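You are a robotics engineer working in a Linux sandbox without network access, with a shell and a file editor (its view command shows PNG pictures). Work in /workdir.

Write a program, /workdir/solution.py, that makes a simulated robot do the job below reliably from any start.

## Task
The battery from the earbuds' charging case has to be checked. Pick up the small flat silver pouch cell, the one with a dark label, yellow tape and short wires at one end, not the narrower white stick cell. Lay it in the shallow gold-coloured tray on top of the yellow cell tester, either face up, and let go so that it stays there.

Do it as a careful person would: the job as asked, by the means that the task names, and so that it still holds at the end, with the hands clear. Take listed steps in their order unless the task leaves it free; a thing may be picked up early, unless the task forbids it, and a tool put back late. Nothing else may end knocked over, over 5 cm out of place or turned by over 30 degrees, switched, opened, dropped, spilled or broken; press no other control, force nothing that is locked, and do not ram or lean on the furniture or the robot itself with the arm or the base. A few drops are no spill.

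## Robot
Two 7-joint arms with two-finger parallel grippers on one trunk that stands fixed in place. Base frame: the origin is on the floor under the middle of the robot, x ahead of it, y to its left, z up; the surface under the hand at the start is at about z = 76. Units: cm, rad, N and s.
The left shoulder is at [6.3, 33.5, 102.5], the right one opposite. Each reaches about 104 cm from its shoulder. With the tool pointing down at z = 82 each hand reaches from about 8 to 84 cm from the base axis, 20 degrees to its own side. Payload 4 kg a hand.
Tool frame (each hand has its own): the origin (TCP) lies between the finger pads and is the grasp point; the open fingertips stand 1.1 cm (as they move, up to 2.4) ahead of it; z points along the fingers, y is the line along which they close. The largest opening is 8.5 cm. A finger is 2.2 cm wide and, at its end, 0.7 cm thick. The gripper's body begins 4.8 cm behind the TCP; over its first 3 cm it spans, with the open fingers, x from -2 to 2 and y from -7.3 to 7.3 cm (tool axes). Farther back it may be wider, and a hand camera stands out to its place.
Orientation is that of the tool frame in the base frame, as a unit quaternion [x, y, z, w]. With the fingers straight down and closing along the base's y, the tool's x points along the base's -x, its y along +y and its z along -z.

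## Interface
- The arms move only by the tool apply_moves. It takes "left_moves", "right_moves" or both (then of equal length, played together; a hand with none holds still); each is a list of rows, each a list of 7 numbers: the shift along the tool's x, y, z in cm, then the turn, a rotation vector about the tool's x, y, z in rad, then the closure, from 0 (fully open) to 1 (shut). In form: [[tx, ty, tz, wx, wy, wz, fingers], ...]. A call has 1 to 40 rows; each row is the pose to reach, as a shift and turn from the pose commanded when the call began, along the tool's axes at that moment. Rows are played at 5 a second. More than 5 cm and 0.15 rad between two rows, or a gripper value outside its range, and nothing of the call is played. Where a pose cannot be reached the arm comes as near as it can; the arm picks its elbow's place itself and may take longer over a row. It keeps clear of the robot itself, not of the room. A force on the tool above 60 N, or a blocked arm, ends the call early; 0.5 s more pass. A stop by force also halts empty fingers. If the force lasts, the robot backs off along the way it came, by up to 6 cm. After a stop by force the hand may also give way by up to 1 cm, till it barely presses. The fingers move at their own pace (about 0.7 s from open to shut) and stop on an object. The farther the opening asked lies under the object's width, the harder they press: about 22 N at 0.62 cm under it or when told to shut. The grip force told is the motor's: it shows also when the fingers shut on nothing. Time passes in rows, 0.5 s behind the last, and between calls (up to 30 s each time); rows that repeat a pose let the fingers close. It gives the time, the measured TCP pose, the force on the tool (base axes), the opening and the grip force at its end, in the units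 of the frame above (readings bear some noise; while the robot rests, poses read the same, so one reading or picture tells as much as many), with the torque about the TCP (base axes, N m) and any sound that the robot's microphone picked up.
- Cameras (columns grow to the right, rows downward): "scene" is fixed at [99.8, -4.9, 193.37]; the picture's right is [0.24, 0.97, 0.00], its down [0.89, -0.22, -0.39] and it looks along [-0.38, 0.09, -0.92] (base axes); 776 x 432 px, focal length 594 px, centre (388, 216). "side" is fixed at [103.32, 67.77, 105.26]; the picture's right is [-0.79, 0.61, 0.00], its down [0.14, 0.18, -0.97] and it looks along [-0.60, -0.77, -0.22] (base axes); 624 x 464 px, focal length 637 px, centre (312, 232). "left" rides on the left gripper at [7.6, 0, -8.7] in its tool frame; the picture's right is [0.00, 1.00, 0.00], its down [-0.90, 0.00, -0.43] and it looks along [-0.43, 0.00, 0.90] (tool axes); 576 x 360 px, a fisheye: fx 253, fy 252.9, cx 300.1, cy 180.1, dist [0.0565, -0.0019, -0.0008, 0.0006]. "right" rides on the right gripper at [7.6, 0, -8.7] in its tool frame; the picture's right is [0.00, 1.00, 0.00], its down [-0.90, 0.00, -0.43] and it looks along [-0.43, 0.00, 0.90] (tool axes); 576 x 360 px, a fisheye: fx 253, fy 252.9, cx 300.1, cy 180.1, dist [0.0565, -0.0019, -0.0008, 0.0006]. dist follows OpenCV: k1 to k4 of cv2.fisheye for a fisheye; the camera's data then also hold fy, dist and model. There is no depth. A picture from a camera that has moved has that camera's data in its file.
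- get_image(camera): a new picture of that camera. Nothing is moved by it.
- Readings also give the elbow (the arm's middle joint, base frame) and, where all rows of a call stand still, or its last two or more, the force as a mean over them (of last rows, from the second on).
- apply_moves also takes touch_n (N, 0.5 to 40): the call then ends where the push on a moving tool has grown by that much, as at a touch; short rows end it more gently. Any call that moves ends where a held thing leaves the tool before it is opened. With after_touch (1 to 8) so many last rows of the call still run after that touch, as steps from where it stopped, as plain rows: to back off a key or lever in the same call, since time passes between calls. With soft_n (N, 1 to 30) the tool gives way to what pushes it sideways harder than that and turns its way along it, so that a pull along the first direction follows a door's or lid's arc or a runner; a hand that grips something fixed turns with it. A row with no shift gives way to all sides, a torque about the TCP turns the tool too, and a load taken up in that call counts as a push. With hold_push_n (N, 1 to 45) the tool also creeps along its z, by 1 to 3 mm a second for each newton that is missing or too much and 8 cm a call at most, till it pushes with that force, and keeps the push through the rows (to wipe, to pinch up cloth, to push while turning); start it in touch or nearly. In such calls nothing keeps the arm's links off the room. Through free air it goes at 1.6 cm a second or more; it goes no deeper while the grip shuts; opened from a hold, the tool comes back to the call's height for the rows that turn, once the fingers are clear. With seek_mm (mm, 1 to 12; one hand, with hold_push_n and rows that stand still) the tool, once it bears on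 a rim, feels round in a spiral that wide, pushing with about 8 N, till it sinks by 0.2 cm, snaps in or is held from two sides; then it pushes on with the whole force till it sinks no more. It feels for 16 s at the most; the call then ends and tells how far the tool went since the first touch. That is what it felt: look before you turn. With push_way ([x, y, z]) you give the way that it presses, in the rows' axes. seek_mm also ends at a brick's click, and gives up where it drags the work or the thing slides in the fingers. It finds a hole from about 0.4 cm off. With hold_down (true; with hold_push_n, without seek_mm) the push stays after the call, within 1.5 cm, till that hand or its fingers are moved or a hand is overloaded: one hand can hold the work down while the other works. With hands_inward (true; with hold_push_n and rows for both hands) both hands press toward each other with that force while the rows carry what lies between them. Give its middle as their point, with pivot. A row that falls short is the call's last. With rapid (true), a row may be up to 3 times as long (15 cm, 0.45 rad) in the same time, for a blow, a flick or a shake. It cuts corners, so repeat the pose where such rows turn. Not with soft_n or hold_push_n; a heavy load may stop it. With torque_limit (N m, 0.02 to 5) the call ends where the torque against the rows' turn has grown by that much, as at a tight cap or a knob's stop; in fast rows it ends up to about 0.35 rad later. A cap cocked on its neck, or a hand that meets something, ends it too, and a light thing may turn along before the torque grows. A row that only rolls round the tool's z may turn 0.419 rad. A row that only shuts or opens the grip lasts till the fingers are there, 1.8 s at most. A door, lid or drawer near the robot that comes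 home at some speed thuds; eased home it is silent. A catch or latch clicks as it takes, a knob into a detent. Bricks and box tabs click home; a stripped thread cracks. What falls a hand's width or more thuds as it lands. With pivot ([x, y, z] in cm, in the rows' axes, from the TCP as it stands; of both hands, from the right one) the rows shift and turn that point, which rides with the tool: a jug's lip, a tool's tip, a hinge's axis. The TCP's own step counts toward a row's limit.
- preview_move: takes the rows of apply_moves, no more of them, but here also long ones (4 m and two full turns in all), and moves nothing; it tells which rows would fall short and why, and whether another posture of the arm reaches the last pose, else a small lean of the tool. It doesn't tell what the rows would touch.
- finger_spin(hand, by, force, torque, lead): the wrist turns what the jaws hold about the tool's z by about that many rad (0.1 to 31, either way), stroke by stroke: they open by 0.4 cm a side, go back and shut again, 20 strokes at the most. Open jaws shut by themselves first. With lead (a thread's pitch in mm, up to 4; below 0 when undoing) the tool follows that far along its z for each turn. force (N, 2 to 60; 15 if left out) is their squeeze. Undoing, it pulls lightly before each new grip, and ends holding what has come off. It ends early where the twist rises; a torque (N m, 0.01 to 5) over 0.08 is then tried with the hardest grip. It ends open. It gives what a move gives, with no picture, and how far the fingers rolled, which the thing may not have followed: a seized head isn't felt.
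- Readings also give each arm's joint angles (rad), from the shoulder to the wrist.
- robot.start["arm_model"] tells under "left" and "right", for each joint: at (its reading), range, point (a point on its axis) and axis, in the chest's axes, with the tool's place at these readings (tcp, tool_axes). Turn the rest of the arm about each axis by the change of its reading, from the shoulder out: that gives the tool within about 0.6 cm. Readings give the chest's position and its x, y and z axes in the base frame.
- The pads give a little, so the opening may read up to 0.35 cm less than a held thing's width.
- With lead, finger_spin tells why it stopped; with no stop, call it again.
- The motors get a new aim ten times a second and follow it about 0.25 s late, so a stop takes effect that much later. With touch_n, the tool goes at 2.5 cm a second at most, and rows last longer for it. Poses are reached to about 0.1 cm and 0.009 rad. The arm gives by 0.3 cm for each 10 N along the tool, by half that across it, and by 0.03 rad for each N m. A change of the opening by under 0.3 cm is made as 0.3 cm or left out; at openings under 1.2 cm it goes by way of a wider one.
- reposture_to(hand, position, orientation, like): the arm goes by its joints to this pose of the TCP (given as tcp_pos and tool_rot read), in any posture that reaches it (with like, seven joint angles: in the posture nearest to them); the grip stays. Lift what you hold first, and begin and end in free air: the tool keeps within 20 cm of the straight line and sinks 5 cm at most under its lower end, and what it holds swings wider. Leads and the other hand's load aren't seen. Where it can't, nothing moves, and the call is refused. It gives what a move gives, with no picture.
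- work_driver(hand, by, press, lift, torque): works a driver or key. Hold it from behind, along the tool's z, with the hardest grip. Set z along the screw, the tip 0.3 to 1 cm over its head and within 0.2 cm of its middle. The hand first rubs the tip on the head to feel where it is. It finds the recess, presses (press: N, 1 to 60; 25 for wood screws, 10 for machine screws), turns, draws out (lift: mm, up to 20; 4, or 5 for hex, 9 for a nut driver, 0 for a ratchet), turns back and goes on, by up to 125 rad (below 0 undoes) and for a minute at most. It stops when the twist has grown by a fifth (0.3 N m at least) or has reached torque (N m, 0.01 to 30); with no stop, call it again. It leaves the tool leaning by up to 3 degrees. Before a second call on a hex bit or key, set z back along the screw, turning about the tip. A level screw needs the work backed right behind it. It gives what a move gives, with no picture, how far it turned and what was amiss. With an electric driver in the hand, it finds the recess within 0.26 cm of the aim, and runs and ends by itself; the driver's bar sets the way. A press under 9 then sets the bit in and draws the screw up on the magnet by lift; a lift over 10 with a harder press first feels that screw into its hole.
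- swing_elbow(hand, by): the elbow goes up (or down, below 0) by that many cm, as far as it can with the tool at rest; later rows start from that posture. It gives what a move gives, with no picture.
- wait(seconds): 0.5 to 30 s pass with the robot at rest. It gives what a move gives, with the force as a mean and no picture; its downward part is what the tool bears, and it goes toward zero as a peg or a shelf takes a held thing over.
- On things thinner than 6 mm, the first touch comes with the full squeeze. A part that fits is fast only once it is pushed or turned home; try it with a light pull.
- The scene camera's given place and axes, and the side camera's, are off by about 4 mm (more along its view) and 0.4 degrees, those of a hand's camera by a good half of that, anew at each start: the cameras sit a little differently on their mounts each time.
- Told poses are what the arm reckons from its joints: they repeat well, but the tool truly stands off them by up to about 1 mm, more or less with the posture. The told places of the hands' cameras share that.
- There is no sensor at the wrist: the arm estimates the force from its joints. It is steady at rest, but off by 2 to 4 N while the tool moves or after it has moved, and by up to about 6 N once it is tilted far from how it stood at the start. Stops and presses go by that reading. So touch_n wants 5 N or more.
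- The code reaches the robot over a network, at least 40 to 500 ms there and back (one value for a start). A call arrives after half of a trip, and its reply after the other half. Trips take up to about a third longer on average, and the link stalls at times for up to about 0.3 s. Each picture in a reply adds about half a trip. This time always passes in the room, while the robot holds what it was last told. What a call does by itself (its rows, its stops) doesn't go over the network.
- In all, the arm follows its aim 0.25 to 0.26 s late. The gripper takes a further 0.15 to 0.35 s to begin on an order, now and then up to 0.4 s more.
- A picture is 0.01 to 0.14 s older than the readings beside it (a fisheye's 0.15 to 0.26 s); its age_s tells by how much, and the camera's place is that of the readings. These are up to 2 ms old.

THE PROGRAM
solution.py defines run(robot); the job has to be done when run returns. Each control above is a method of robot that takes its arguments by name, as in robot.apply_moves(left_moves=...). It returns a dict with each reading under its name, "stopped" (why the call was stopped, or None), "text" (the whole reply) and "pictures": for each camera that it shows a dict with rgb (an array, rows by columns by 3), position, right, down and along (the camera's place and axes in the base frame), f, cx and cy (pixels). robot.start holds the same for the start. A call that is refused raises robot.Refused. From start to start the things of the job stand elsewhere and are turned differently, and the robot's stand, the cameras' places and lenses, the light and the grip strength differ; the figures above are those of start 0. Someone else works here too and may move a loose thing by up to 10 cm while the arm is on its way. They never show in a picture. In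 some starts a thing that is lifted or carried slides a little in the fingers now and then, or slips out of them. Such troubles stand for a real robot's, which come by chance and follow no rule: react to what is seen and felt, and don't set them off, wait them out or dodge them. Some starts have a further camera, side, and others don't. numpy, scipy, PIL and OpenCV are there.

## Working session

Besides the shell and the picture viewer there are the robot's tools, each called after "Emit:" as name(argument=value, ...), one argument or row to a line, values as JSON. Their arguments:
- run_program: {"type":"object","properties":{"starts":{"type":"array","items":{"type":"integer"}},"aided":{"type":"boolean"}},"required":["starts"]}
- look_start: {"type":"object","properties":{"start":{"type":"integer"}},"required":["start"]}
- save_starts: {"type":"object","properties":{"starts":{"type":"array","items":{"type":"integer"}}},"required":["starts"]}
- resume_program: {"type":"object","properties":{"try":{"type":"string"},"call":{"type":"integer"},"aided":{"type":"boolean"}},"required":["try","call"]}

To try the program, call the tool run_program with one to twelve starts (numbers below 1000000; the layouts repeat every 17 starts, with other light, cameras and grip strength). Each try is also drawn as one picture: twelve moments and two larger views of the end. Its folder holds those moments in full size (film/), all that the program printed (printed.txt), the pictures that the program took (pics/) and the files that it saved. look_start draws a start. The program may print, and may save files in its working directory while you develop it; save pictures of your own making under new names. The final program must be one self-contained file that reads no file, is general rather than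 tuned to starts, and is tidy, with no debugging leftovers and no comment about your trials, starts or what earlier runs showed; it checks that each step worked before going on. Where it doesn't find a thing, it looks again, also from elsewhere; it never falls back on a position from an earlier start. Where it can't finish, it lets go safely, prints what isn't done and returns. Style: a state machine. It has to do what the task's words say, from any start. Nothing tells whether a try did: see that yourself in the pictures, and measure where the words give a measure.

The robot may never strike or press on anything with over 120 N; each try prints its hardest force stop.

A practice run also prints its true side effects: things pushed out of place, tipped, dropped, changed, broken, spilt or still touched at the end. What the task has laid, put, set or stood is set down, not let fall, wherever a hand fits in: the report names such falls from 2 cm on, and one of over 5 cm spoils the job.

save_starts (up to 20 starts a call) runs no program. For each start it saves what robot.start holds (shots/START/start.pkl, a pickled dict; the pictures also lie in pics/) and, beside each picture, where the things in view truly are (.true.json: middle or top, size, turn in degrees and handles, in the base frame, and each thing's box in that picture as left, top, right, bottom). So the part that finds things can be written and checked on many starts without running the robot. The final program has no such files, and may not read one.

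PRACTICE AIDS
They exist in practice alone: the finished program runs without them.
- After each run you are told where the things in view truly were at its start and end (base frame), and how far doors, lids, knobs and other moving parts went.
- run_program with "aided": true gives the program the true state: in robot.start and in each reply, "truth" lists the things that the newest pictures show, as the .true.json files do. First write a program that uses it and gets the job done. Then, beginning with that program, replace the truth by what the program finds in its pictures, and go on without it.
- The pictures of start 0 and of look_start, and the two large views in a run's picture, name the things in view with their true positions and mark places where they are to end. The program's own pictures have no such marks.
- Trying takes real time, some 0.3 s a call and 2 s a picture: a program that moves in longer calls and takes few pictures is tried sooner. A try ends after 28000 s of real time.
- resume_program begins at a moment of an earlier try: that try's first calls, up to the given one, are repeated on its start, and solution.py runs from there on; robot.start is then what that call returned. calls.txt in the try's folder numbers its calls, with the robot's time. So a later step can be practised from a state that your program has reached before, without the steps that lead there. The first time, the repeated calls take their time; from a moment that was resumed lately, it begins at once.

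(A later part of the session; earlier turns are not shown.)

```bash
cd /workdir; cat dev/part2.py | head -420
```

```text
# ---------------------------------------------------------------- moving

TOE = np.array([-1.1, 0.0, 2.4])   # in the tool frame, with the fingers nearly shut
FULL_OPENING = 8.5
FINGER_THICK = 0.7
HAND_PROFILE = np.array([[-4.8, 2.0, 5.0], [-3.0, 1.9, 3.6], [-1.0, 1.3, 1.6], [2.4, 1.1, 0.75]])  # z, half x, half y
TILT = np.radians(25)
MAX_TILT = np.radians(42)
TRAVEL_Z = BENCH_Z + 12.0
TOUCH_N = 6.0
GUARD_N = 12.0
FEEL_DEPTH = 1.6    # the arm gives way by a good part of this before a touch is felt

Attitude = namedtuple("Attitude", "heading tilt lean")  # where the fingers point, how far forward, how far aside


class Setback(Exception):
    """A step did not work out."""


class Slip(Setback):
    """The cell has left the fingers."""


def tool_axes(attitude):
    heading, tilt, lean = attitude
    return Rotation.from_euler("ZXY", [heading, lean, -tilt]).as_matrix() * [1, -1, -1]


def hand_skin(opening):
    """Points on the outside of the fingers and their links, from the toe along the tool's axes."""
    z, across, face = np.meshgrid(np.linspace(-4.8, 2.4, 10), np.linspace(-1, 1, 9), (-1, 1))
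    half_x, half_y = (np.interp(z, HAND_PROFILE[:, 0], HAND_PROFILE[:, k]) for k in (1, 2))
    return np.stack([face * half_x, across * (half_y + opening / 2), z], axis=-1).reshape(-1, 3) - TOE


class Arm:
    """One arm, moved by its toe and attitude."""

    def __init__(self, robot, name, readings):
        self.robot, self.name, self.readings = robot, name, readings
        self.side = 1 if name == "left" else -1
        model = robot.start["arm_model"][name]
        shoulder, elbow, wrist = np.array(model["point"])[[1, 3, 5]]
        self.shoulder = shoulder + robot.start["chest position"]
        self.tool_length = np.linalg.norm(wrist - model["tcp"])
        self.span = np.linalg.norm(elbow - shoulder) + np.linalg.norm(wrist - elbow)
        # The heading is counted from the middle of the wrist's roll, so that no turn runs into its stop.
        self.heading = np.arctan2(*(wrist - elbow)[1::-1]) + np.sign(model["axis"][6][2]) * model["at"][6]
        self.closure = float(np.clip(1 - self.width / FULL_OPENING, 0, 1))
        self.camera_shift = None
        self.loaded = False

    @property
    def tcp(self):
        return np.array(self.readings[self.name + "_tcp_pos"], float)

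    @property
    def axes(self):
        return Rotation.from_quat(self.readings[self.name + "_tool_rot"]).as_matrix()

    @property
    def toe(self):
        return self.tcp + self.axes @ TOE

    @property
    def attitude(self):
        heading, lean, pitch = Rotation.from_matrix(self.axes * [1, -1, -1]).as_euler("ZXY")
        return Attitude(self.heading + wrap(heading - self.heading), -pitch, lean)

    @property
    def width(self):
        return self.readings[self.name + "_grip_width"]

    def bearing(self, point):
        return float(np.arctan2(point[1] - self.shoulder[1], point[0] - self.shoulder[0]))

    def slack(self, toe, attitude):
        """How far the arm is from being fully stretched in a pose."""
        wrist = toe - tool_axes(attitude) @ (TOE + [0, 0, self.tool_length])
        return self.span - np.linalg.norm(wrist - self.shoulder)

    def facing(self, toe):
        """The attitude that points away from the shoulder with just the tilt needed to reach; None if too far."""
        attitudes = (Attitude(self.bearing(toe), tilt, 0.0) for tilt in np.arange(TILT, MAX_TILT, 0.01))
        return next((attitude for attitude in attitudes if self.slack(toe, attitude) > 2.0), None)

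    def reaches(self, point):
        return self.facing(point + 3 * UP) is not None

    def play(self, poses, **options):
        """Plays a list of (toe, attitude) as one call; tells whether it ran to its end."""
        tcp, axes, rows = self.tcp, self.axes, []
        for toe, attitude in poses:
            aim = tool_axes(attitude)
            turn = Rotation.from_matrix(axes.T @ aim).as_rotvec()
            rows.append([*(axes.T @ (toe - aim @ TOE - tcp)).tolist(), *turn.tolist(), self.closure])
        self.readings.update(self.robot.apply_moves(**{self.name + "_moves": rows}, **options))
        self.heading = self.attitude.heading
        if self.loaded and self.width < 0.3:
            self.loaded = False
            raise Slip("the cell slipped out of the fingers")
        return not self.readings["stopped"]

    def glide(self, toe, attitude=None, step=3.0, **options):
        """Moves the toe in a straight line; tells whether nothing stopped it."""
        start, turned_from = self.toe, np.array(self.attitude)
        turn = np.zeros(3) if attitude is None else np.array(attitude) - turned_from
        count = int(np.ceil(max(np.linalg.norm(toe - start) / step, np.abs(turn).sum() / 0.12, 1)))
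        poses = [(start + (toe - start) * k / count, Attitude(*(turned_from + turn * k / count)))
                 for k in range(1, count + 1)]
        per_call = 14 if np.abs(turn).sum() > 1.6 else 40
        return all(self.play(poses[k:k + per_call], **options) for k in range(0, count, per_call))

    def go(self, toe, attitude=None, **options):
        """Moves the toe to a place and makes sure that it got there."""
        for _ in range(2):
            self.glide(toe, attitude, **options)
            if np.linalg.norm(self.toe - toe) < 0.5:
                return
        raise Setback(f"the {self.name} hand did not get where it was sent")

    def rise(self, z=TRAVEL_Z):
        """Goes up, and inward too where the arm would else be stretched."""
        toe = self.toe
        if toe[2] < z - 0.5:
            toe[2] = z
            self.go(toe - max(0.0, 1.0 - self.slack(toe, self.attitude)) * flat(self.bearing(toe)))

    def feel_down(self, ground, attitude=None):
        """Sinks onto the ground expected at a point, and tells whether it touched. An early stop has to repeat."""
        stop = np.inf
        for _ in range(5):
            if self.glide(ground - FEEL_DEPTH * UP, attitude, step=0.15, touch_n=TOUCH_N):
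                return False
            previous, stop = stop, self.toe[2]
            if stop < ground[2] + 0.25 or previous - stop < 0.12:
                break
        return True

    def set_opening(self, opening):
        """Sets the opening that later moves ask for."""
        self.closure = 1.0 - opening / FULL_OPENING

    def work_fingers(self, opening):
        """Opens or shuts the fingers in place; the hand is loaded if they shut on the cell's width."""
        self.set_opening(opening)
        row = [0.0] * 6 + [self.closure]
        self.readings.update(self.robot.apply_moves(**{self.name + "_moves": [row] * 3}))
        self.loaded = opening == 0 and abs(self.width - 2 * CELL_HALF[1]) < 0.3

    def park(self):
        self.rise()
        self.go(np.array([42.0, self.side * 40.0, BENCH_Z + 23]))

    def look(self):
        """A picture from the hand camera; shut fingers in it show how the camera sits."""
        picture = self.robot.get_image(camera=self.name)["pictures"][self.name]
        if self.camera_shift is None and self.width < 0.1:
            self.camera_shift = camera_shift(View(picture), self.tcp, self.axes)
        return View(picture, self.camera_shift or 0.0)


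# ---------------------------------------------------------------- planning

HOVER = 6.5         # height of the toe over the cell's ground before it sinks
CARRY_Z = BENCH_Z + 4.0
OVER_TRAY_Z = TRAY_Z + 1.7

Grasp = namedtuple("Grasp", "arm attitude offset opening")  # offset: of the toe from the cell, ahead and aside
Stroke = namedtuple("Stroke", "arm attitude start end")


def on_tester(point):
    return point[2] >= TRAY_Z


def settle(cell, tray, view):
    """Puts a sighting, whose height is only roughly known, on what it must rest on; gives it and that ground."""
    height = 2 * CELL_HALF[1] if cell.on_edge else CELL_THICK
    z = cell.point[2] - height
    if z > BENCH_Z + 2.3 and within(tray, np.add(TESTER_HALF, 0.5), cell.point):
        z = TRAY_Z
    elif z < BENCH_Z + 0.9:
        z = BENCH_Z + 0.1
    point = view.at_height(cell.point, z + height)
    return cell._replace(point=point), level_with(point, z)


def toe_for(grasp, cell):
    """The pose of the toe that takes a lying cell, as last seen, with a grasp."""
    heading = grasp.attitude.heading + wrap(2 * (cell.yaw - grasp.attitude.heading)) / 2
    return spread(cell.point - CELL_THICK * UP, heading, grasp.offset), grasp.attitude._replace(heading=heading)


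def meets_tester(toe, attitude, skin, tray):
    """Whether a hand that comes down on the bench would brush the tester."""
    if on_tester(toe) or apart(toe, tray.point) > 15:
        return False
    points = toe + skin @ tool_axes(attitude).T
    return bool(np.any(within(tray, TESTER_HALF, points) & (points[:, 2] < RIM_Z + 0.2)))


def easy_poses(arms, ground, tray, headings, tilts, leans):
    """The (arm, attitude, cost) with which a place is reached. The first arm is preferred, if it reaches the tray."""
    for rank, arm in enumerate(arms):
        bearing, arm_cost = arm.bearing(ground), 2 * rank + (0 if arm.reaches(tray.point) else 20)
        for heading, tilt, lean in product(headings, np.radians(tilts), leans):
            swing = wrap(heading - bearing)
            attitude = Attitude(bearing + swing, tilt, lean)
            if abs(swing) < 1.9 and min(arm.slack(ground + z * UP, attitude) for z in (0, HOVER)) > 1.2:
                yield arm, attitude, arm_cost + 0.3 * abs(swing) + 3 * abs(tilt - TILT) + 10 * abs(lean)


def cheapest(options):
    """Of (cost, choice) pairs, the best choice, or None."""
    return min(options, key=lambda option: option[0], default=(0, None))[1]


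def crowding(toe, heading, opening, things):
    """How much lies where the fingers come down; their ends slope, so the toe counts most."""
    share = 0.0
    for side in (-1, 1):
        aside = side * (opening + FINGER_THICK) / 2
        share += things.share(spread(toe, heading, lattice(0.6, 0.4, 0.1) + [0.3, aside]))
        share += things.share(spread(toe, heading, lattice(1.4, 0.7, 0.1) + [0.5, aside])) * 0.5
    return share


def choose_grasp(arms, cell, ground, tray, things, failed):
    """The best grasp across the cell's width that is unlike those that failed, or None."""
    fits = [(2.4, 0.0), (2.4, 0.2), (2.4, -0.2), (2.15, 0.0), (2.15, 0.1), (2.15, -0.1)]
    skin, options = hand_skin(2.4), []
    for arm, attitude, pose_cost in easy_poses(arms, ground, tray, (cell.yaw, cell.yaw + np.pi), (15, 25, 33),
                                               (0, 0.04, -0.04, 0.08, -0.08)):
        for ahead, (opening, aside) in product((-0.3, -0.7, 0.1, 0.5), fits):
            grasp = Grasp(arm, attitude, np.array([ahead, aside]), opening)
            toe = spread(ground, attitude.heading, grasp.offset)
            if meets_tester(toe, attitude, skin, tray):
                continue
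            cost = (pose_cost + 0.4 * abs(ahead + 0.3) + 0.7 * abs(aside) + 0.5 * (2.4 - opening)
                    + 4 * crowding(toe, attitude.heading, opening, things)
                    + sum(np.exp(-apart(toe, place) / 0.6) + np.exp(-apart(toe, place) / 3.0) * 0.5
                          for place, heading in failed if abs(wrap(heading - attitude.heading)) < 0.5))
            options.append((cost, grasp))
    return cheapest(options)


def choose_stroke(arms, cell, ground, tray, things):
    """The best sideways stroke of the shut fingers to tip a standing cell over or push a lying one free, or None."""
    if cell.on_edge:
        headings, lift, beyond = (cell.yaw, cell.yaw + np.pi), 0.8, 0.5
    else:
        headings, lift, beyond = np.radians(np.arange(0, 360, 15)), 0.65 if on_tester(ground) else 0.1, 1.5
    skin, options = hand_skin(0.0), []
    for arm, attitude, pose_cost in easy_poses(arms, ground, tray, headings, (10, 18, 25, 33), (0,)):
        farthest_back = min(1.7, 0.3 / np.tan(attitude.tilt))
        for back, side in product((farthest_back, farthest_back / 2), (-1, 1)):
            path = spread(ground + lift * UP, attitude.heading,
                          np.array([[-back, side * aside] for aside in np.linspace(-2.6, beyond, 4)]))
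            if any(meets_tester(toe, attitude, skin, tray) for toe in path):
                continue
            swept = spread(ground, attitude.heading, lattice(1.2, 2.5 + beyond, 0.2))
            landing = spread(ground, attitude.heading, np.array([0.0, side * (beyond + 1.5)]))
            cost = (pose_cost + 8 * things.share(swept)
                    + apart(landing, tray.point) * (1 if on_tester(ground) else -1))
            options.append((cost, Stroke(arm, attitude, path[0], path[-1])))
    return cheapest(options)


def bench_clutter(view):
    return ClutterMap(view, BENCH_WINDOW, BENCH_Z + 0.5, 0.25)


def choose_route(start, end, tray, things):
    """Waypoints for carrying: low and over bare bench, where a cell that slips comes to no harm."""
    options = []
    for detour in np.arange(0.0, 21.0, 3.0):
        x = min(start[0], end[0]) - detour
        corners = np.array([start, [x, 0.8 * start[1] + 0.2 * end[1], 0], [x, 0.1 * start[1] + 0.9 * end[1], 0], end])
        corners[:, 2] = CARRY_Z
        cost, nearest = 0.0, np.inf
        for a, b in zip(corners, corners[1:]):
            length, heading = apart(a, b), np.arctan2(*(b - a)[1::-1])
            strip = spread((a + b) / 2, heading, lattice(length / 2, 3.5, 0.5))
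            cost += length * (1 + 15 * things.share(strip))
            nearest = min(nearest, np.linalg.norm(local(tray.point, 0.0, strip), axis=-1).min())
        if nearest > np.hypot(*TESTER_HALF) + 1.0:
            options.append((cost, list(corners[1:])))
    return cheapest(options) or []


def bare_spot(things, near):
    """A clear place on the bench that both hands reach."""
    spots = spread(np.array([56.0, 0.0, BENCH_Z]), 0.0, lattice(9, 15, 3.0)).reshape(-1, 3)
    return min(spots, key=lambda spot: 300 * things.share(spread(spot, 0.0, lattice(5, 5, 0.5))) + apart(spot, near))


def lies_in_tray(cell, tray):
    """Whether the cell lies on a face, with its corners and its wires over the tray's floor."""
    outline = spread(cell.point, cell.yaw, np.array([[-1, -1], [-1, 1], [1, -1], [1, 1], [2, 0]]) * CELL_HALF)
    return on_tester(cell.point) and not cell.on_edge and bool(within(tray, np.add(TRAY_HALF, -0.15), outline).all())


# ---------------------------------------------------------------- the job

CELL_TRACE, CELL_LIKELY, CELL_SURE = 0.2, 0.42, 0.55   # least scores: where it is expected, from afar, close up
TRAY_LIKELY, TRAY_SURE = 0.27, 0.33
CELL_HEIGHTS = (BENCH_Z + 0.1 + CELL_THICK, BENCH_Z + 2.5, TRAY_Z + CELL_THICK)
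LOOKOUTS = [("left", 52, 24), ("left", 58, 8), ("left", 58, 34), ("left", 42, 8),
            ("right", 56, -8), ("right", 56, -28)]
RELEASE_OPENING = 2.6
GRASPS_PER_PLACE = 4
MAX_NUDGES = 6
MAX_STATES = 200


class Job:
    """The state machine: each state does its step, checks it and returns the next state."""

    def __init__(self, robot):
        self.robot = robot
        readings = dict(robot.start)
        self.arms = {name: Arm(robot, name, readings) for name in ("left", "right")}
        self.arm = None          # the arm at work; the other one is parked
        self.cell = self.tray = self.grasp = self.stroke = self.close_view = None
        self.handled_at = None   # where the fingers last had the cell; near there it may stand on its edge
        self.lookouts = list(LOOKOUTS)
        self.doubted = []        # places where a close look showed no cell
        self.failed = []         # (toe, heading) of grasps that did not work
        self.nudges = 0
        self.trouble = "too many steps had to be repeated"

    def run(self):
        state = self.search
        for _ in range(MAX_STATES):
            try:
                state = state()
            except (Setback, self.robot.Refused) as setback:
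                print("Setback:", setback)
                state = self.find_dropped if isinstance(setback, Slip) else self.recover
            if state is None:
                return
        self.give_up()

    def use(self, arm):
        """Makes an arm the one at work: the other one is parked, and this one has its camera on the far side."""
        if arm is self.arm:
            return
        for other in self.arms.values():
            if other is not arm:
                other.park()
        self.arm = arm
        ready = np.array([50.0, arm.side * 27.0, BENCH_Z + 20])
        arm.rise()
        arm.set_opening(0.0)
        arm.go(ready)
        arm.go(ready, arm.facing(ready))
        arm.look()

    def bring_over(self, arm, toe, attitude, opening):
        """Brings a hand to hover over a pose of its toe."""
        self.use(arm)
        arm.set_opening(opening)
        if apart(arm.toe, toe) > 10:
            arm.go(level_with(toe, max(TRAVEL_Z, toe[2] + HOVER)) - 3 * flat(arm.bearing(toe)), attitude)
        arm.go(toe + HOVER * UP, attitude)

    def arms_in_turn(self):
        return sorted(self.arms.values(), key=lambda arm: arm is not self.arm)

    def fixed_view(self, camera):
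        return View(self.robot.get_image(camera=camera)["pictures"][camera])

    def views(self):
        """New pictures, one camera after the other, the most telling first."""
        yield self.fixed_view("scene")
        yield self.arm.look()
        if "side" in self.robot.start["pictures"]:
            yield self.fixed_view("side")

    def doubts(self, point):
        return sum(apart(point, place) < 2.0 for place in self.doubted)

    def failures(self, point):
        return sum(apart(point, place) < 2.0 for place, _ in self.failed)

    def sight_cell(self, view, window, heights):
        sightings = cell_sightings(view, window, heights)
        if self.handled_at is not None:
            sightings += edge_sightings(view, around(self.handled_at, 14), heights)
        return sightings

    def track(self, radius=1.0):
        """Measures the cell anew with the hand camera; tells whether it is still in its place."""
        last = self.cell
        for seen in cell_sightings(self.arm.look(), around(last.point, 3.5), [last.point[2]]):
            if seen.score > CELL_TRACE and apart(seen.point, last.point) < radius \
                    and abs(wrap(seen.yaw - last.yaw)) < 0.2:
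                if seen.score > CELL_LIKELY:
                    self.cell = seen._replace(point=level_with(seen.point, last.point[2]))
                return True
        return False

    def find_tray(self, view, window, least):
        sighting = tray_sighting(view, window)
        if sighting is None or sighting.score < least:
            return False
        self.tray = sighting
        return True

    def fail_grasp(self, reason):
        toe, attitude = toe_for(self.grasp, self.cell)
        self.failed.append((toe, attitude.heading))
        return Setback(reason)

    def expect_cell(self, point):
        self.cell, self.handled_at = self.cell._replace(point=point), point
```

```bash
cd /workdir; cat dev/part2.py | tail -n +421; cat dev/hooks.py dev/inject_drop.py dev/cfg.py dev/build.sh dev/show.sh dev/m.py dev/ev3.py dev/inject_edge.py
```

```text
    def release(self):
        """Lets go of the cell, which stands on something, and lifts the fingers off it."""
        arm = self.arm
        self.expect_cell(arm.toe + CELL_THICK * UP)
        arm.work_fingers(RELEASE_OPENING)
        arm.go(arm.toe + 3 * UP, step=1.0)

    def set_down(self):
        """Sets the cell down on bare bench."""
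        arm = self.arm
        spot = bare_spot(bench_clutter(self.fixed_view("scene")), arm.toe)
        arm.rise(OVER_TRAY_Z)
        arm.go(level_with(spot, OVER_TRAY_Z), arm.facing(spot))
        arm.go(spot + 1.7 * UP, step=0.5, touch_n=GUARD_N)
        arm.feel_down(spot)
        self.release()

    # States.

    def search(self):
        """Takes a hand camera to the next lookout."""
        if not self.lookouts:
            self.trouble = "the tray was not found" if self.tray is None else "the cell was not found within reach"
            return self.give_up
        name, x, y = self.lookouts.pop(0)
        self.use(self.arms[name])
        lookout = np.array([x, y, BENCH_Z + 18])
        self.arm.rise()
        self.arm.go(lookout, self.arm.facing(lookout))
        return self.survey

    def survey(self):
        """Finds the tray and the cell roughly."""
        cells, tray_seen = [], False
        for view in self.views():
            tray_seen = tray_seen or self.find_tray(view, BENCH_WINDOW, TRAY_LIKELY)
            sightings = self.sight_cell(view, BENCH_WINDOW, CELL_HEIGHTS[:1])
            if self.tray is not None:
                sightings += cell_sightings(view, around(self.tray.point, 6), CELL_HEIGHTS[-1:])
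            cells += [s for s in sightings if s.score > CELL_LIKELY and self.doubts(s.point) < 2
                      and any(arm.reaches(s.point) for arm in self.arms.values())]
            if tray_seen and any(s.score > 0.65 for s in cells):
                break
        if not cells or self.tray is None:
            return self.search
        self.cell = max(cells, key=lambda s: s.score - 0.2 * self.doubts(s.point))
        return self.inspect

    def inspect(self):
        """Looks at the cell from above and makes sure of it."""
        place = self.cell.point
        self.use(next((arm for arm in self.arms_in_turn() if arm.reaches(place)), self.arm))
        arm = self.arm
        back = 5.0 + 3.0 * min(self.doubts(place), 1)
        lookout = level_with(place, max(TRAVEL_Z, place[2] + 9)) - back * flat(arm.bearing(place))
        attitude = arm.facing(lookout)
        if attitude is not None:
            arm.rise()
            arm.set_opening(0.0)
            arm.go(lookout, attitude)
            self.close_view = arm.look()
            sightings = self.sight_cell(self.close_view, around(place, 14), CELL_HEIGHTS)
            if any(s.score > CELL_SURE for s in sightings):
                self.cell = max(sightings, key=lambda s: s.score)
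                return self.inspect if apart(self.cell.point, place) > 2.5 else self.plan
        self.doubted.append(place)
        return self.stand_back

    def stand_back(self):
        """Clears the view for a new survey."""
        arm = self.arm
        arm.rise()
        back = level_with(arm.toe, BENCH_Z + 18) - 14 * flat(arm.bearing(arm.toe))
        back[0] = max(back[0], 42.0)
        arm.go(back, arm.facing(back))
        return self.survey

    def plan(self):
        """Judges from the close view whether the cell lies in the tray; else chooses a grasp, or first a nudge."""
        view, arms = self.close_view, self.arms_in_turn()
        if apart(self.cell.point, self.tray.point) < 12:
            self.find_tray(view, around(self.tray.point, 14), TRAY_SURE)
        self.cell, ground = settle(self.cell, self.tray, view)
        if lies_in_tray(self.cell, self.tray):
            return self.withdraw
        if not any(arm.reaches(self.tray.point) for arm in arms):
            self.trouble = "the tray is out of reach"
            return self.give_up
        things = (TrayMap(self.tray) if on_tester(ground)
                  else ClutterMap(view, around(ground, 12), ground[2] + 0.2, 0.1, self.cell))
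        if not self.cell.on_edge and self.failures(ground) < GRASPS_PER_PLACE:
            self.grasp = choose_grasp(arms, self.cell, ground, self.tray, things, self.failed)
            if self.grasp is not None:
                return self.approach
        self.stroke = choose_stroke(arms, self.cell, ground, self.tray, things)
        if self.stroke is not None and self.nudges < MAX_NUDGES:
            return self.nudge
        self.trouble = "the cell lies where neither hand can take it"
        return self.give_up

    def nudge(self):
        """Gently tips the cell over or pushes it to where it can be taken; the next look tells how that went."""
        arm, attitude, start, end = self.stroke
        self.nudges, self.failed = self.nudges + 1, []
        self.bring_over(arm, start, attitude, 0.0)
        arm.go(start, step=0.5, touch_n=GUARD_N)
        arm.glide(end, step=0.3, touch_n=TOUCH_N)
        arm.go(arm.toe + 3 * UP, step=1.5)
        self.expect_cell(level_with(end, self.cell.point[2]))
        return self.inspect

    def approach(self):
        """Brings the open fingers down on both sides of the cell, measuring it again on the way."""
        self.bring_over(self.grasp.arm, *toe_for(self.grasp, self.cell), self.grasp.opening)
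        if self.track():
            toe, attitude = toe_for(self.grasp, self.cell)
            try:
                self.arm.go(toe + 1.0 * UP, attitude, step=0.5, touch_n=GUARD_N)
            except Setback:
                raise self.fail_grasp("something is in the hand's way") from None
            if self.track():
                return self.take
        raise Setback("the cell is no longer where it was")

    def take(self):
        """Feels for the ground, shuts the fingers and lifts."""
        arm = self.arm
        toe, attitude = toe_for(self.grasp, self.cell)
        on_bench = toe[2] < BENCH_Z + 0.5
        highest = toe[2] + (0.22 if on_bench else 0.7) + 1.9 * abs(attitude.lean)
        if not arm.feel_down(toe, attitude):
            raise self.fail_grasp("the fingers felt no ground beside the cell")
        if arm.toe[2] > highest and self.failures(toe) < 2:
            raise self.fail_grasp("a finger came down on something")
        self.handled_at = toe
        arm.work_fingers(0.0)
        if not arm.loaded:
            arm.work_fingers(self.grasp.opening)
            raise self.fail_grasp("the fingers did not close on the cell")
        try:
            arm.go(level_with(arm.toe, max(CARRY_Z, arm.toe[2] + 1.7)), step=1.0)
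        except Slip:
            raise self.fail_grasp("the cell did not come up") from None
        self.doubted, self.failed, self.lookouts = [], [], list(LOOKOUTS)
        return self.carry

    def carry(self):
        """Takes the cell to just before the tester."""
        arm, view = self.arm, self.fixed_view("scene")
        self.find_tray(view, around(self.tray.point, 16), TRAY_SURE)
        if arm.reaches(self.tray.point) and arm.toe[2] < CARRY_Z + 0.5:
            attitude = arm.facing(self.tray.point + 3 * UP)
            gate = self.tray.point - 12.5 * flat(attitude.heading)
            for waypoint in choose_route(arm.toe, gate, self.tray, bench_clutter(view)):
                arm.go(waypoint, attitude)
        return self.aim

    def aim(self):
        """Measures the tray with the hand camera, from a place where the fingers don't hide it."""
        arm, expected = self.arm, self.tray.point
        if not arm.reaches(expected):
            return self.hand_over
        attitude = arm.facing(expected + 3 * UP)
        for back, z in ((8.5, OVER_TRAY_Z), (9.0, OVER_TRAY_Z + 3), (11.0, OVER_TRAY_Z + 8)):
            arm.rise(z)
            arm.go(level_with(expected, z) - back * flat(attitude.heading), attitude)
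            if self.find_tray(arm.look(), around(expected, 16), TRAY_SURE):
                return self.lay if apart(self.tray.point, expected) < 3 and arm.reaches(self.tray.point) else self.aim
        if any(self.find_tray(view, BENCH_WINDOW, TRAY_LIKELY) for view in self.views()):
            return self.aim
        self.trouble = "the tray was not found again"
        return self.give_up

    def hand_over(self):
        """Sets the cell down for the other hand, as this one doesn't reach the tray."""
        self.set_down()
        return self.inspect

    def lay(self):
        """Sets the cell down in the middle of the tray and lets go."""
        arm = self.arm
        attitude = arm.facing(self.tray.point + 3 * UP)
        wires = 1.0 if abs(wrap(self.cell.yaw - self.grasp.attitude.heading)) < np.pi / 2 else -1.0
        toe = self.tray.point + (self.grasp.offset[0] - 0.4 * wires) * flat(attitude.heading)
        arm.go(level_with(toe, OVER_TRAY_Z), attitude, step=2.0)
        if not arm.feel_down(toe, attitude) or arm.toe[2] > TRAY_Z + 1.2:
            raise Setback("the tray's floor was not felt where it should be")
        self.release()
        return self.inspect

    def withdraw(self):
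        """Takes the hand well clear, and checks on the way that the cell has stayed."""
        arm = self.arm
        clear = arm.toe - 6 * flat(arm.bearing(arm.toe)) + 3 * UP
        arm.go(clear, arm.facing(clear))
        if not self.track(radius=1.5):
            return self.inspect
        clear = clear - 10 * flat(arm.bearing(clear)) + 4 * UP
        arm.go(clear, arm.facing(clear))
        print("Done: the pouch cell lies in the tester's tray.")
        return None

    def find_dropped(self):
        """After a slip, the cell is first looked for under the hand."""
        toe = self.arm.toe
        self.expect_cell(level_with(toe, CELL_HEIGHTS[-1 if within(self.tray, TESTER_HALF, toe) else 0]))
        return self.inspect

    def recover(self):
        """After any other setback: gets the hand free, and goes on from what it holds."""
        arm = self.arm
        if arm is None or self.cell is None or self.tray is None:
            return self.search
        arm.glide(arm.toe + 1.5 * UP, step=1.5)
        return self.aim if arm.loaded else self.inspect

    def give_up(self):
        """Sets down what the hand holds, takes it clear and tells what is not done."""
        arm = self.arm
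        try:
            if arm is not None and arm.loaded:
                self.set_down()
            if arm is not None:
                arm.rise()
        except (Setback, self.robot.Refused) as setback:
            print("Setback:", setback)
        print(f"Not done: the pouch cell was not seen lying in the tray, because {self.trouble}.")
        return None


def run(robot):
    Job(robot).run()


# ======== development hooks
import builtins, pickle
def _log(*a):
    with open('log.txt','a') as f: builtins.print(*a,file=f)
def _fmt(s): return None if s is None else (s.point.round(2).tolist(),round(np.degrees(s.yaw)),round(float(s.score),2),*['EDGE'][:s.on_edge])
def _wrap_state(name):
    f=getattr(Job,name)
    def g(self,*a):
        try: return f(self,*a)
        except Exception as e: _log('   EXC',repr(e)); raise
        finally:
            _log(name,'t',self.arm and self.arm.readings['t'],'cell',_fmt(self.cell),'tray',_fmt(self.tray) if name in('survey','carry','aim') else '',
                 (self.grasp.arm.name,np.degrees(self.grasp.attitude).round(),self.grasp.offset,self.grasp.opening,self.arm.camera_shift) if name=='plan' and self.grasp else '')
    setattr(Job,name,g)
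for _n in 'search survey inspect plan stand_back approach take carry aim lay withdraw recover give_up hand_over find_dropped nudge'.split(): _wrap_state(_n)
_play=Arm.play
def _p(self,poses,**o):
    try: return _play(self,poses,**o)
    finally: _log('     mv',self.name,len(poses),self.toe.round(2),'err',(self.toe-poses[-1][0]).round(2),np.degrees(self.attitude).round(),'w',self.width,(self.readings['stopped'] or '')[:110],self.readings[self.name+'_force'])
Arm.play=_p
_cs=cell_sightings
def cell_sightings(view,window,heights,*a):
    r=_cs(view,window,heights,*a); _log('     see',[_fmt(s) for s in r[:2]]); return r

# ======== practice-only: drops from the hand at random places
MAX_STATES=400
_DROPS=6
def _truth(job):
    r=job.robot.get_image(camera='scene'); 
    t=[x for x in r.get('truth',{}).get('things',[]) if x['name']=='pouch cell'] if isinstance(r.get('truth'),dict) else [x for x in r.get('truth',[]) if x['name']=='pouch cell']
    return [(x['centre'],x['yaw'],x['tilt'],x['foot_top_z']) for x in t]
_carry0=Job.carry; _n=[0]; _rng=[None]
def _carry(self):
    if _n[0]>=_DROPS: return _carry0(self)
    if _rng[0] is None: _rng[0]=np.random.default_rng(int(abs(self.robot.start['left_tcp_pos'][0])*1000)+_SEED)
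    g=_rng[0]; _n[0]+=1; arm=self.arm
    p=self.tray.point+[g.uniform(*_DX),g.uniform(*_DY),0]
    over=(np.abs(local(self.tray.point,self.tray.yaw,p))<np.add(TESTER_HALF,4)).all()
    arm.rise(OVER_TRAY_Z+2)
    a=arm.facing(p+3*UP)
    arm.go(level_with(p,OVER_TRAY_Z+2),a)
    a=a._replace(heading=a.heading+g.uniform(-.8,.8),lean=g.uniform(*_LEAN)*g.choice([-1,1]))
    arm.glide(level_with(p,OVER_TRAY_Z if over else CARRY_Z+0.5),a)
    arm.work_fingers(3.0); arm.work_fingers(0.0)
    arm.glide(arm.toe+1*UP,arm.facing(p+3*UP))
    _log('DROP',_n[0],p.round(1),np.degrees(a).round())
    _pending.append(1)
    raise Slip('injected')
Job.carry=_carry
_pending=[]
_look0=Arm.look
def _look(self):
    r=self.robot.get_image(camera=self.name)
    if _pending:
        tr=r.get('truth',[]); tr=tr.get('things',[]) if isinstance(tr,dict) else tr
        t=[(x['centre'],x['yaw'],x['tilt'],x['foot_top_z']) for x in tr if x['name']=='pouch cell']
        if t: _log('TRUTH',t); _pending.clear()
    picture=r['pictures'][self.name]
    if self.camera_shift is None and self.width < 0.1:
        self.camera_shift = camera_shift(View(picture), self.tcp, self.axes)
    return View(picture, self.camera_shift or 0.0)
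Arm.look=_look
_print0=print
def print(*a):
    _log('PRINT',*a)
    if not a[0].startswith('Setback'): _print0(*a)
_lit=lies_in_tray
def lies_in_tray(cell,tray):
    r=_lit(cell,tray)
    if on_tester(cell.point): _log('JUDGE',r,local(tray.point,tray.yaw,cell.point).round(2),round(np.degrees(wrap(cell.yaw-tray.yaw))))
    return r and _n[0]>=_DROPS

_SEED=1; _DX=(-5.5,-2); _DY=(-3,6); _LEAN=(0.0,0.2); _DROPS=7; MAX_NUDGES=30
#!/bin/bash
cd /workdir/dev; cat part1.py part2.py "$@" > ../solution.py; python3 -c "import ast;ast.parse(open('../solution.py').read())"
#!/bin/bash
for d in /workdir/runs/$1_start*; do echo == $d; grep -E "^(TRUTH|PRINT|DROP|nudge|JUDGE|hand_over|search)" $d/log.txt | grep -v injected | sed -E 's/^DROP ([0-9]+).*/\nD\1/; s/TRUTH \[\(//; s/\)\]$//; s/PRINT Setback: /!/; s/^nudge.*/NUDGE/; s/^search.*/search/; s/the fingers did not close on the cell/noclose/; s/a finger came down on something/ontop/; s/something is in the hand.s way/inway/' | tr '\n' '|' | sed 's/||/\n/g' | cut -c1-330; echo; done
import sys,glob
from PIL import Image
d,cam=sys.argv[1:3]; idx=[int(x) for x in sys.argv[3:]]
fs=sorted(glob.glob(f'runs/{d}/pics/*_{cam}.png'))[1:]
print([(i,f.split('/')[-1][:3]) for i,f in enumerate(fs)])
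if idx: fs=[fs[i] for i in idx]
W,H=Image.open(fs[0]).size
n=min(len(fs),9); c=3 if n>4 else 2
im=Image.new('RGB',(W*c,H*((n+c-1)//c)))
for i,f in enumerate(fs[:9]): im.paste(Image.open(f),((i%c)*W,(i//c)*H))
im.save('/tmp/m.png')
import json,glob,numpy as np,cv2,sys,re
from PIL import Image
exec(open('/workdir/dev/part1.py').read())
def load(f):
    d=json.load(open(f.replace('.png','.json'))); d['rgb']=np.array(Image.open(f).convert('RGB')); 
    for k in('position','right','down','along'): d[k]=np.array(d[k])
    return View(d)
F=lambda s:(s.point.round(1).tolist(),round(np.degrees(s.yaw)),round(float(s.score),2))
if __name__=='__main__':
  for s,c in((9,(59.7,-5.6,77)),(10,(57.7,-7.7,77))):
    fs=sorted(glob.glob(f'/workdir/runs/010_start{s}/pics/*.png'))
    for f in [f for f in fs if int(f.split('/')[-1][:3])>30][:4]:
        v=load(f); r=cell_sightings(v,around(np.array(c),14),[77.6],CellEdge)
        print(f[-22:],[F(x) for x in r[:2]])
  # flat cells and clutter, close views
  from multiprocessing import Pool
  def job(d):
    f=sorted(glob.glob(d+'/pics/*_left.png')); out=[]
    for f in (f[2],f[-2]):
        v=load(f); c=v.origin.copy(); 
        r=cell_sightings(v,around(c,14),[77.6,82.3],CellEdge); q=cell_sightings(v,around(c,14),[76.65,81.25])
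        out.append((F(r[0])[::2],round(float(q[0].score),2)))
    return d[-7:],out
  with Pool(8) as p:
    for x in p.map(job,sorted(glob.glob('/workdir/runs/007*'))): print(x)

# ======== practice-only: stands the cell on its long edge
def _carry(self):
    if _n[0]>=_DROPS: return _carry0(self)
    if _rng[0] is None: _rng[0]=np.random.default_rng(int(abs(self.robot.start['left_tcp_pos'][0])*1000)+_SEED)
    g=_rng[0]; _n[0]+=1; arm=self.arm
    spot=np.array([54.0,12.0,BENCH_Z]); b=arm.bearing(spot)
    wires = 1.0 if abs(wrap(self.cell.yaw - self.grasp.attitude.heading)) < np.pi / 2 else -1.0
    a=Attitude(b+np.pi/2,TILT,0.0)
    arm.go(spot+4*UP,a); arm.go(spot+1*UP); arm.feel_down(spot); t=arm.toe; arm.work_fingers(2.6); arm.go(arm.toe+4*UP)
    c=level_with(t,BENCH_Z)+(-self.grasp.offset[0]+0.6*wires)*flat(a.heading)
    a=Attitude(b,np.radians(-10),0.0); arm.set_opening(5.6)
    toe=c-0.8*flat(b)
    arm.go(toe+5*UP,a); arm.go(toe+1*UP); arm.feel_down(toe); arm.work_fingers(0.0)
    _log('LENGTHWISE',arm.width)
    arm.glide(arm.toe+7*UP)
    p=self.tray.point+[g.uniform(*_DX),g.uniform(*_DY),0]; p[2]=BENCH_Z
    a=Attitude(arm.bearing(p)+g.uniform(-.6,.6),np.radians(72),0.0)
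    arm.glide(p+7*UP,a); arm.glide(p+1.5*UP); arm.feel_down(p); arm.work_fingers(5.6)
    arm.glide(arm.toe+5*UP,step=1.0); arm.set_opening(0.0)
    arm.glide(arm.toe+1*UP,arm.facing(p+3*UP))
    _log('DROP',_n[0],p.round(1),np.degrees(a).round())
    _pending.append(1)
    raise Slip('injected')
Job.carry=_carry
```

```bash
cd /workdir; ls runs | tail -20; dev/show.sh 012
```

```text
007_start43
007_start44
007_start45
007_start46
007_start47
007_start48
008_start1
008_start2
008_start3
008_start4
009_start5
009_start7
009_start8
010_start10
010_start9
011_start10
011_start9
012_start5
012_start7
012_start8
== /workdir/runs/012_start5
search
D1|[67.5, -17.6, 76.3], 176.0, 180, [76.0, 76.5]
D2|[70.7, -19.3, 76.3], 164.0, 180, [76.0, 76.5]
D3|[68.8, -13.2, 76.3], 164.0, 0, [76.0, 76.5]
D4|[74.8, -15.8, 81.0], 113.0, 0, [80.7, 81.2]|JUDGE False [1.62 1.51] 22|!the cell is no longer where it was|JUDGE False [1.62 1.5 ] 22|!the cell is no longer where it was|JUDGE False [1.62 1.5 ] 21|!the cell is no longer where it was|JUDGE False [1.62 1.52] 22|!the cell is no longer where it was|JUDGE False [1.62 1.5 ] 22|!the
D5|[73.6, -10.6, 76.3], 170.0, 180, [76.0, 76.5]|NUDGE|!ontop|!the cell is no longer where it was|!ontop|!the cell is no longer where it was|PRINT Not done: the pouch cell was not seen lying in the tray, because too many steps had to be repeated.|

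== /workdir/runs/012_start7
search|!the cell slipped out of the fingers
D2|[68.9, -9.5, 81.3], -179.0, 23, [80.7, 81.8]|JUDGE False [3.5 1.9] 89|!the cell is no longer where it was|search|search|search|search|search|PRINT Not done: the pouch cell was not seen lying in the tray, because the cell lies where neither hand can take it.|

== /workdir/runs/012_start8
search
D1|[79.7, -15.1, 81.2], -28.0, 11, [80.6, 81.8]|JUDGE False [-1.83  2.35] -118
D2|[72.1, -14.7, 76.3], -162.0, 180, [76.0, 76.5]
D3|[76.1, -8.2, 76.3], 78.0, 180, [76.0, 76.5]|NUDGE|NUDGE
D4|[75.1, -6.6, 76.3], 125.0, 0, [76.0, 76.5]
D5|[78.7, -11.2, 81.4], -178.0, 14, [80.7, 82.1]|JUDGE False [1.94 1.87] 92|!the cell is no longer where it was|JUDGE False [1.91 1.83] 91|!the cell is no longer where it was|JUDGE False [1.97 1.9 ] 92|!the cell is no longer where it was|JUDGE False [1.91 2.12] 91|!the cell is no longer where it was|JUDGE False [1.92 2.11] 91|!t
```

```bash
cd /workdir; grep -v "  mv" runs/012_start7/log.txt | awk '/DROP 2/,0' | cut -c1-200 | head -90
```

```text
DROP 2 [69.6 -9.5 80.7] [-18.  25.   2.]
PRINT Setback: injected
find_dropped t 64.4 cell ([69.65, -9.47, 81.25], -169, 0.75) tray  
TRUTH [([68.9, -9.5, 81.3], -179.0, 23, [80.7, 81.8])]
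     see [([69.77, -9.68, 80.57], 178, 0.55), ([69.76, -9.68, 80.59], 179, 0.55)]
     see [([71.75, -9.14, 69.69], 14, 0.53), ([69.8, -9.06, 79.45], -179, 0.38)]
inspect t 67.2 cell ([69.77, -9.68, 80.57], 178, 0.55) tray  
JUDGE False [3.5 1.9] 89
plan t 67.2 cell ([69.72, -9.65, 81.25], 178, 0.55) tray  ('left', array([-2., 25.,  0.]), array([0.1, 0. ]), 2.4, np.float64(-0.0))
     see [([69.47, -9.78, 80.21], -179, 0.52), ([69.37, -12.88, 73.79], -5, 0.36)]
     see [([70.07, -9.64, 80.11], 0, 0.44)]
   EXC Setback('the cell is no longer where it was')
approach t 75.3 cell ([69.47, -9.78, 81.25], -179, 0.52) tray  
PRINT Setback: the cell is no longer where it was
recover t 76.3 cell ([69.47, -9.78, 81.25], -179, 0.52) tray  
     see [([69.8, -9.65, 80.51], 179, 0.54), ([69.81, -9.65, 80.48], 179, 0.54)]
     see [([69.95, -9.01, 78.71], -178, 0.43), ([69.89, -9.0, 79.2], -178, 0.42)]
inspect t 79.3 cell ([69.47, -9.78, 81.25], -179, 0.52) tray  
stand_back t 83.8 cell ([69.47, -9.78, 81.25], -179, 0.52) tray  
     see [([70.33, -11.54, 76.65], -6, 0.46), ([71.09, -48.11, 76.65], -151, 0.25)]
     see [([70.33, -10.4, 77.68], 2, 0.45), ([67.81, -11.86, 77.68], 0, 0.25)]
     see [([70.8, -9.86, 81.25], -7, 0.4), ([76.09, -13.91, 81.25], -168, 0.22)]
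     see [([75.9, 13.69, 76.65], -92, 0.26), ([72.8, -11.31, 76.65], -8, 0.26)]
     see [([71.69, -10.19, 77.68], -180, 0.54), ([68.94, -17.74, 77.68], -61, 0.23)]
     see [([69.78, -9.69, 81.25], 175, 0.31), ([69.02, -17.45, 81.25], 96, 0.24)]
     see [([66.11, -30.39, 76.65], 158, 0.56), ([72.1, -26.74, 76.65], 95, 0.5)]
     see [([72.54, -22.27, 77.68], 91, 0.45), ([69.82, -8.91, 77.68], -173, 0.41)]
     see [([68.85, -11.07, 81.25], 173, 0.71), ([76.04, -8.07, 81.25], 179, 0.37)]
survey t 83.8 cell ([66.11, -30.39, 76.65], 158, 0.56) tray ([72.0, -13.01, 80.7], 90, 0.53) 
     see [([71.05, -19.77, 86.46], -92, 0.42), ([70.01, -13.61, 75.69], 177, 0.3)]
     see [([72.71, 3.07, 82.28], 11, 0.5), ([70.99, -6.58, 77.68], -89, 0.47)]
inspect t 91.0 cell ([66.11, -30.39, 76.65], 158, 0.56) tray  
stand_back t 94.3 cell ([66.11, -30.39, 76.65], 158, 0.56) tray  
     see [([70.32, -11.54, 76.65], -5, 0.47), ([69.91, -8.04, 76.65], -59, 0.25)]
     see [([70.32, -10.4, 77.68], 2, 0.45), ([67.79, -11.86, 77.68], 1, 0.25)]
     see [([70.79, -9.86, 81.25], -8, 0.41), ([76.11, -13.83, 81.25], -166, 0.22)]
     see [([72.76, -8.55, 76.65], -89, 0.6), ([78.4, 12.8, 76.65], 8, 0.27)]
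     see [([71.91, -8.6, 77.68], -170, 0.46), ([68.94, -17.15, 77.68], -7, 0.24)]
     see [([70.2, -10.18, 81.25], -83, 0.38), ([72.91, -8.39, 81.25], -97, 0.34)]
     see [([66.11, -30.4, 76.65], 158, 0.56), ([72.09, -26.76, 76.65], 96, 0.49)]
     see [([72.54, -22.27, 77.68], 92, 0.43), ([69.82, -8.92, 77.68], -173, 0.41)]
     see [([68.85, -11.08, 81.25], 173, 0.71), ([67.44, -8.58, 81.25], 4, 0.39)]
survey t 94.3 cell ([72.76, -8.55, 76.65], -89, 0.6) tray ([72.0, -13.01, 80.7], 90, 0.53) 
     see [([69.6, -9.81, 79.71], 178, 0.51), ([69.59, -9.81, 79.67], 178, 0.51)]
     see [([69.33, -10.46, 73.67], -174, 0.5), ([69.33, -10.45, 73.71], -174, 0.5)]
inspect t 100.6 cell ([72.76, -8.55, 76.65], -89, 0.6) tray  
stand_back t 105.2 cell ([72.76, -8.55, 76.65], -89, 0.6) tray  
     see [([70.33, -11.54, 76.65], -6, 0.46), ([71.09, -48.12, 76.65], -151, 0.26)]
     see [([70.32, -10.4, 77.68], 2, 0.45), ([67.83, -11.88, 77.68], 0, 0.25)]
     see [([70.8, -9.86, 81.25], -7, 0.41), ([68.27, -10.57, 81.25], -23, 0.21)]
     see [([71.56, -11.25, 76.65], 175, 0.25), ([69.51, -7.95, 76.65], -69, 0.25)]
     see [([71.31, -10.26, 77.68], -180, 0.56), ([68.88, -17.99, 77.68], -77, 0.26)]
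     see [([70.02, -9.9, 80.58], 177, 0.33), ([70.84, -17.22, 81.25], 90, 0.24)]
     see [([66.11, -30.39, 76.65], 158, 0.56), ([72.09, -26.77, 76.65], 96, 0.49)]
     see [([72.53, -22.29, 77.68], 91, 0.44), ([69.82, -8.93, 77.68], -172, 0.41)]
     see [([68.85, -11.08, 81.25], 173, 0.71), ([76.04, -8.14, 81.25], 180, 0.36)]
survey t 105.2 cell ([68.85, -11.08, 81.25], 173, 0.71) tray ([72.0, -13.01, 80.7], 90, 0.53) 
     see [([69.92, -9.63, 80.8], 177, 0.46), ([69.92, -9.62, 80.78], 177, 0.46)]
     see [([70.2, -9.02, 79.55], 180, 0.4), ([70.17, -9.01, 79.68], 179, 0.39)]
inspect t 110.5 cell ([68.85, -11.08, 81.25], 173, 0.71) tray  
stand_back t 113.8 cell ([68.85, -11.08, 81.25], 173, 0.71) tray  
     see [([70.33, -11.54, 76.65], -5, 0.46), ([71.11, -48.13, 76.65], -151, 0.25)]
     see [([70.33, -10.4, 77.68], 3, 0.45), ([67.83, -11.9, 77.68], 0, 0.25)]
     see [([70.8, -9.86, 81.25], -7, 0.4), ([68.28, -7.75, 81.25], -24, 0.23)]
     see [([69.36, -15.38, 76.65], 1, 0.32), ([73.34, -11.53, 76.65], -12, 0.28)]
     see [([72.14, -10.32, 77.68], -179, 0.52), ([76.11, -9.54, 77.68], -13, 0.3)]
     see [([69.79, -9.69, 81.25], 175, 0.31), ([67.55, -15.78, 81.25], -38, 0.29)]
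     see [([65.85, -30.14, 76.65], 123, 0.56), ([69.29, -12.35, 76.65], 178, 0.46)]
     see [([72.54, -22.27, 77.68], 91, 0.44), ([69.82, -8.92, 77.68], -173, 0.41)]
     see [([68.84, -11.08, 81.25], 173, 0.71), ([76.04, -8.1, 81.25], 180, 0.36)]
survey t 113.8 cell ([65.85, -30.14, 76.65], 123, 0.56) tray ([72.0, -13.01, 80.7], 90, 0.53) 
     see [([68.95, -20.36, 88.86], -91, 0.46), ([69.41, -16.1, 79.97], 178, 0.34)]
     see [([70.61, -9.19, 80.14], -86, 0.44), ([71.51, -7.01, 77.68], -89, 0.43)]
inspect t 119.8 cell ([65.85, -30.14, 76.65], 123, 0.56) tray  
stand_back t 123.4 cell ([65.85, -30.14, 76.65], 123, 0.56) tray  
     see [([70.33, -11.54, 76.65], -5, 0.47), ([70.08, -8.04, 76.65], -61, 0.25)]
     see [([70.33, -10.4, 77.68], 2, 0.45), ([67.81, -11.85, 77.68], 1, 0.25)]
     see [([70.79, -9.86, 81.25], -7, 0.41), ([76.07, -13.98, 81.25], -171, 0.22)]
     see [([73.27, -8.94, 76.65], -91, 0.58), ([69.51, -14.61, 76.65], 1, 0.39)]
     see [([72.34, -8.88, 77.68], -174, 0.51), ([68.97, -17.19, 77.68], -9, 0.33)]
     see [([69.17, -14.66, 77.25], 1, 0.39), ([70.23, -10.16, 81.25], -86, 0.37)]
     see [([66.11, -30.4, 76.65], 157, 0.56), ([72.1, -26.78, 76.65], 96, 0.5)]
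     see [([72.53, -22.29, 77.68], 91, 0.44), ([69.82, -8.92, 77.68], -172, 0.41)]
     see [([68.84, -11.08, 81.25], 172, 0.71), ([76.04, -8.47, 81.25], 180, 0.36)]
survey t 123.4 cell ([72.1, -26.78, 76.65], 96, 0.5) tray ([72.0, -13.01, 80.7], 90, 0.53) 
     see [([71.85, -17.11, 87.97], 177, 0.39), ([72.09, -15.0, 87.56], 177, 0.37)]
     see [([70.68, -22.34, 96.69], -104, 0.74), ([70.87, -21.83, 95.3], -99, 0.64)]
inspect t 128.7 cell ([72.1, -26.78, 76.65], 96, 0.5) tray  
stand_back t 131.8 cell ([72.1, -26.78, 76.65], 96, 0.5) tray  
     see [([70.33, -11.54, 76.65], -6, 0.46), ([71.11, -48.14, 76.65], -152, 0.25)]
```

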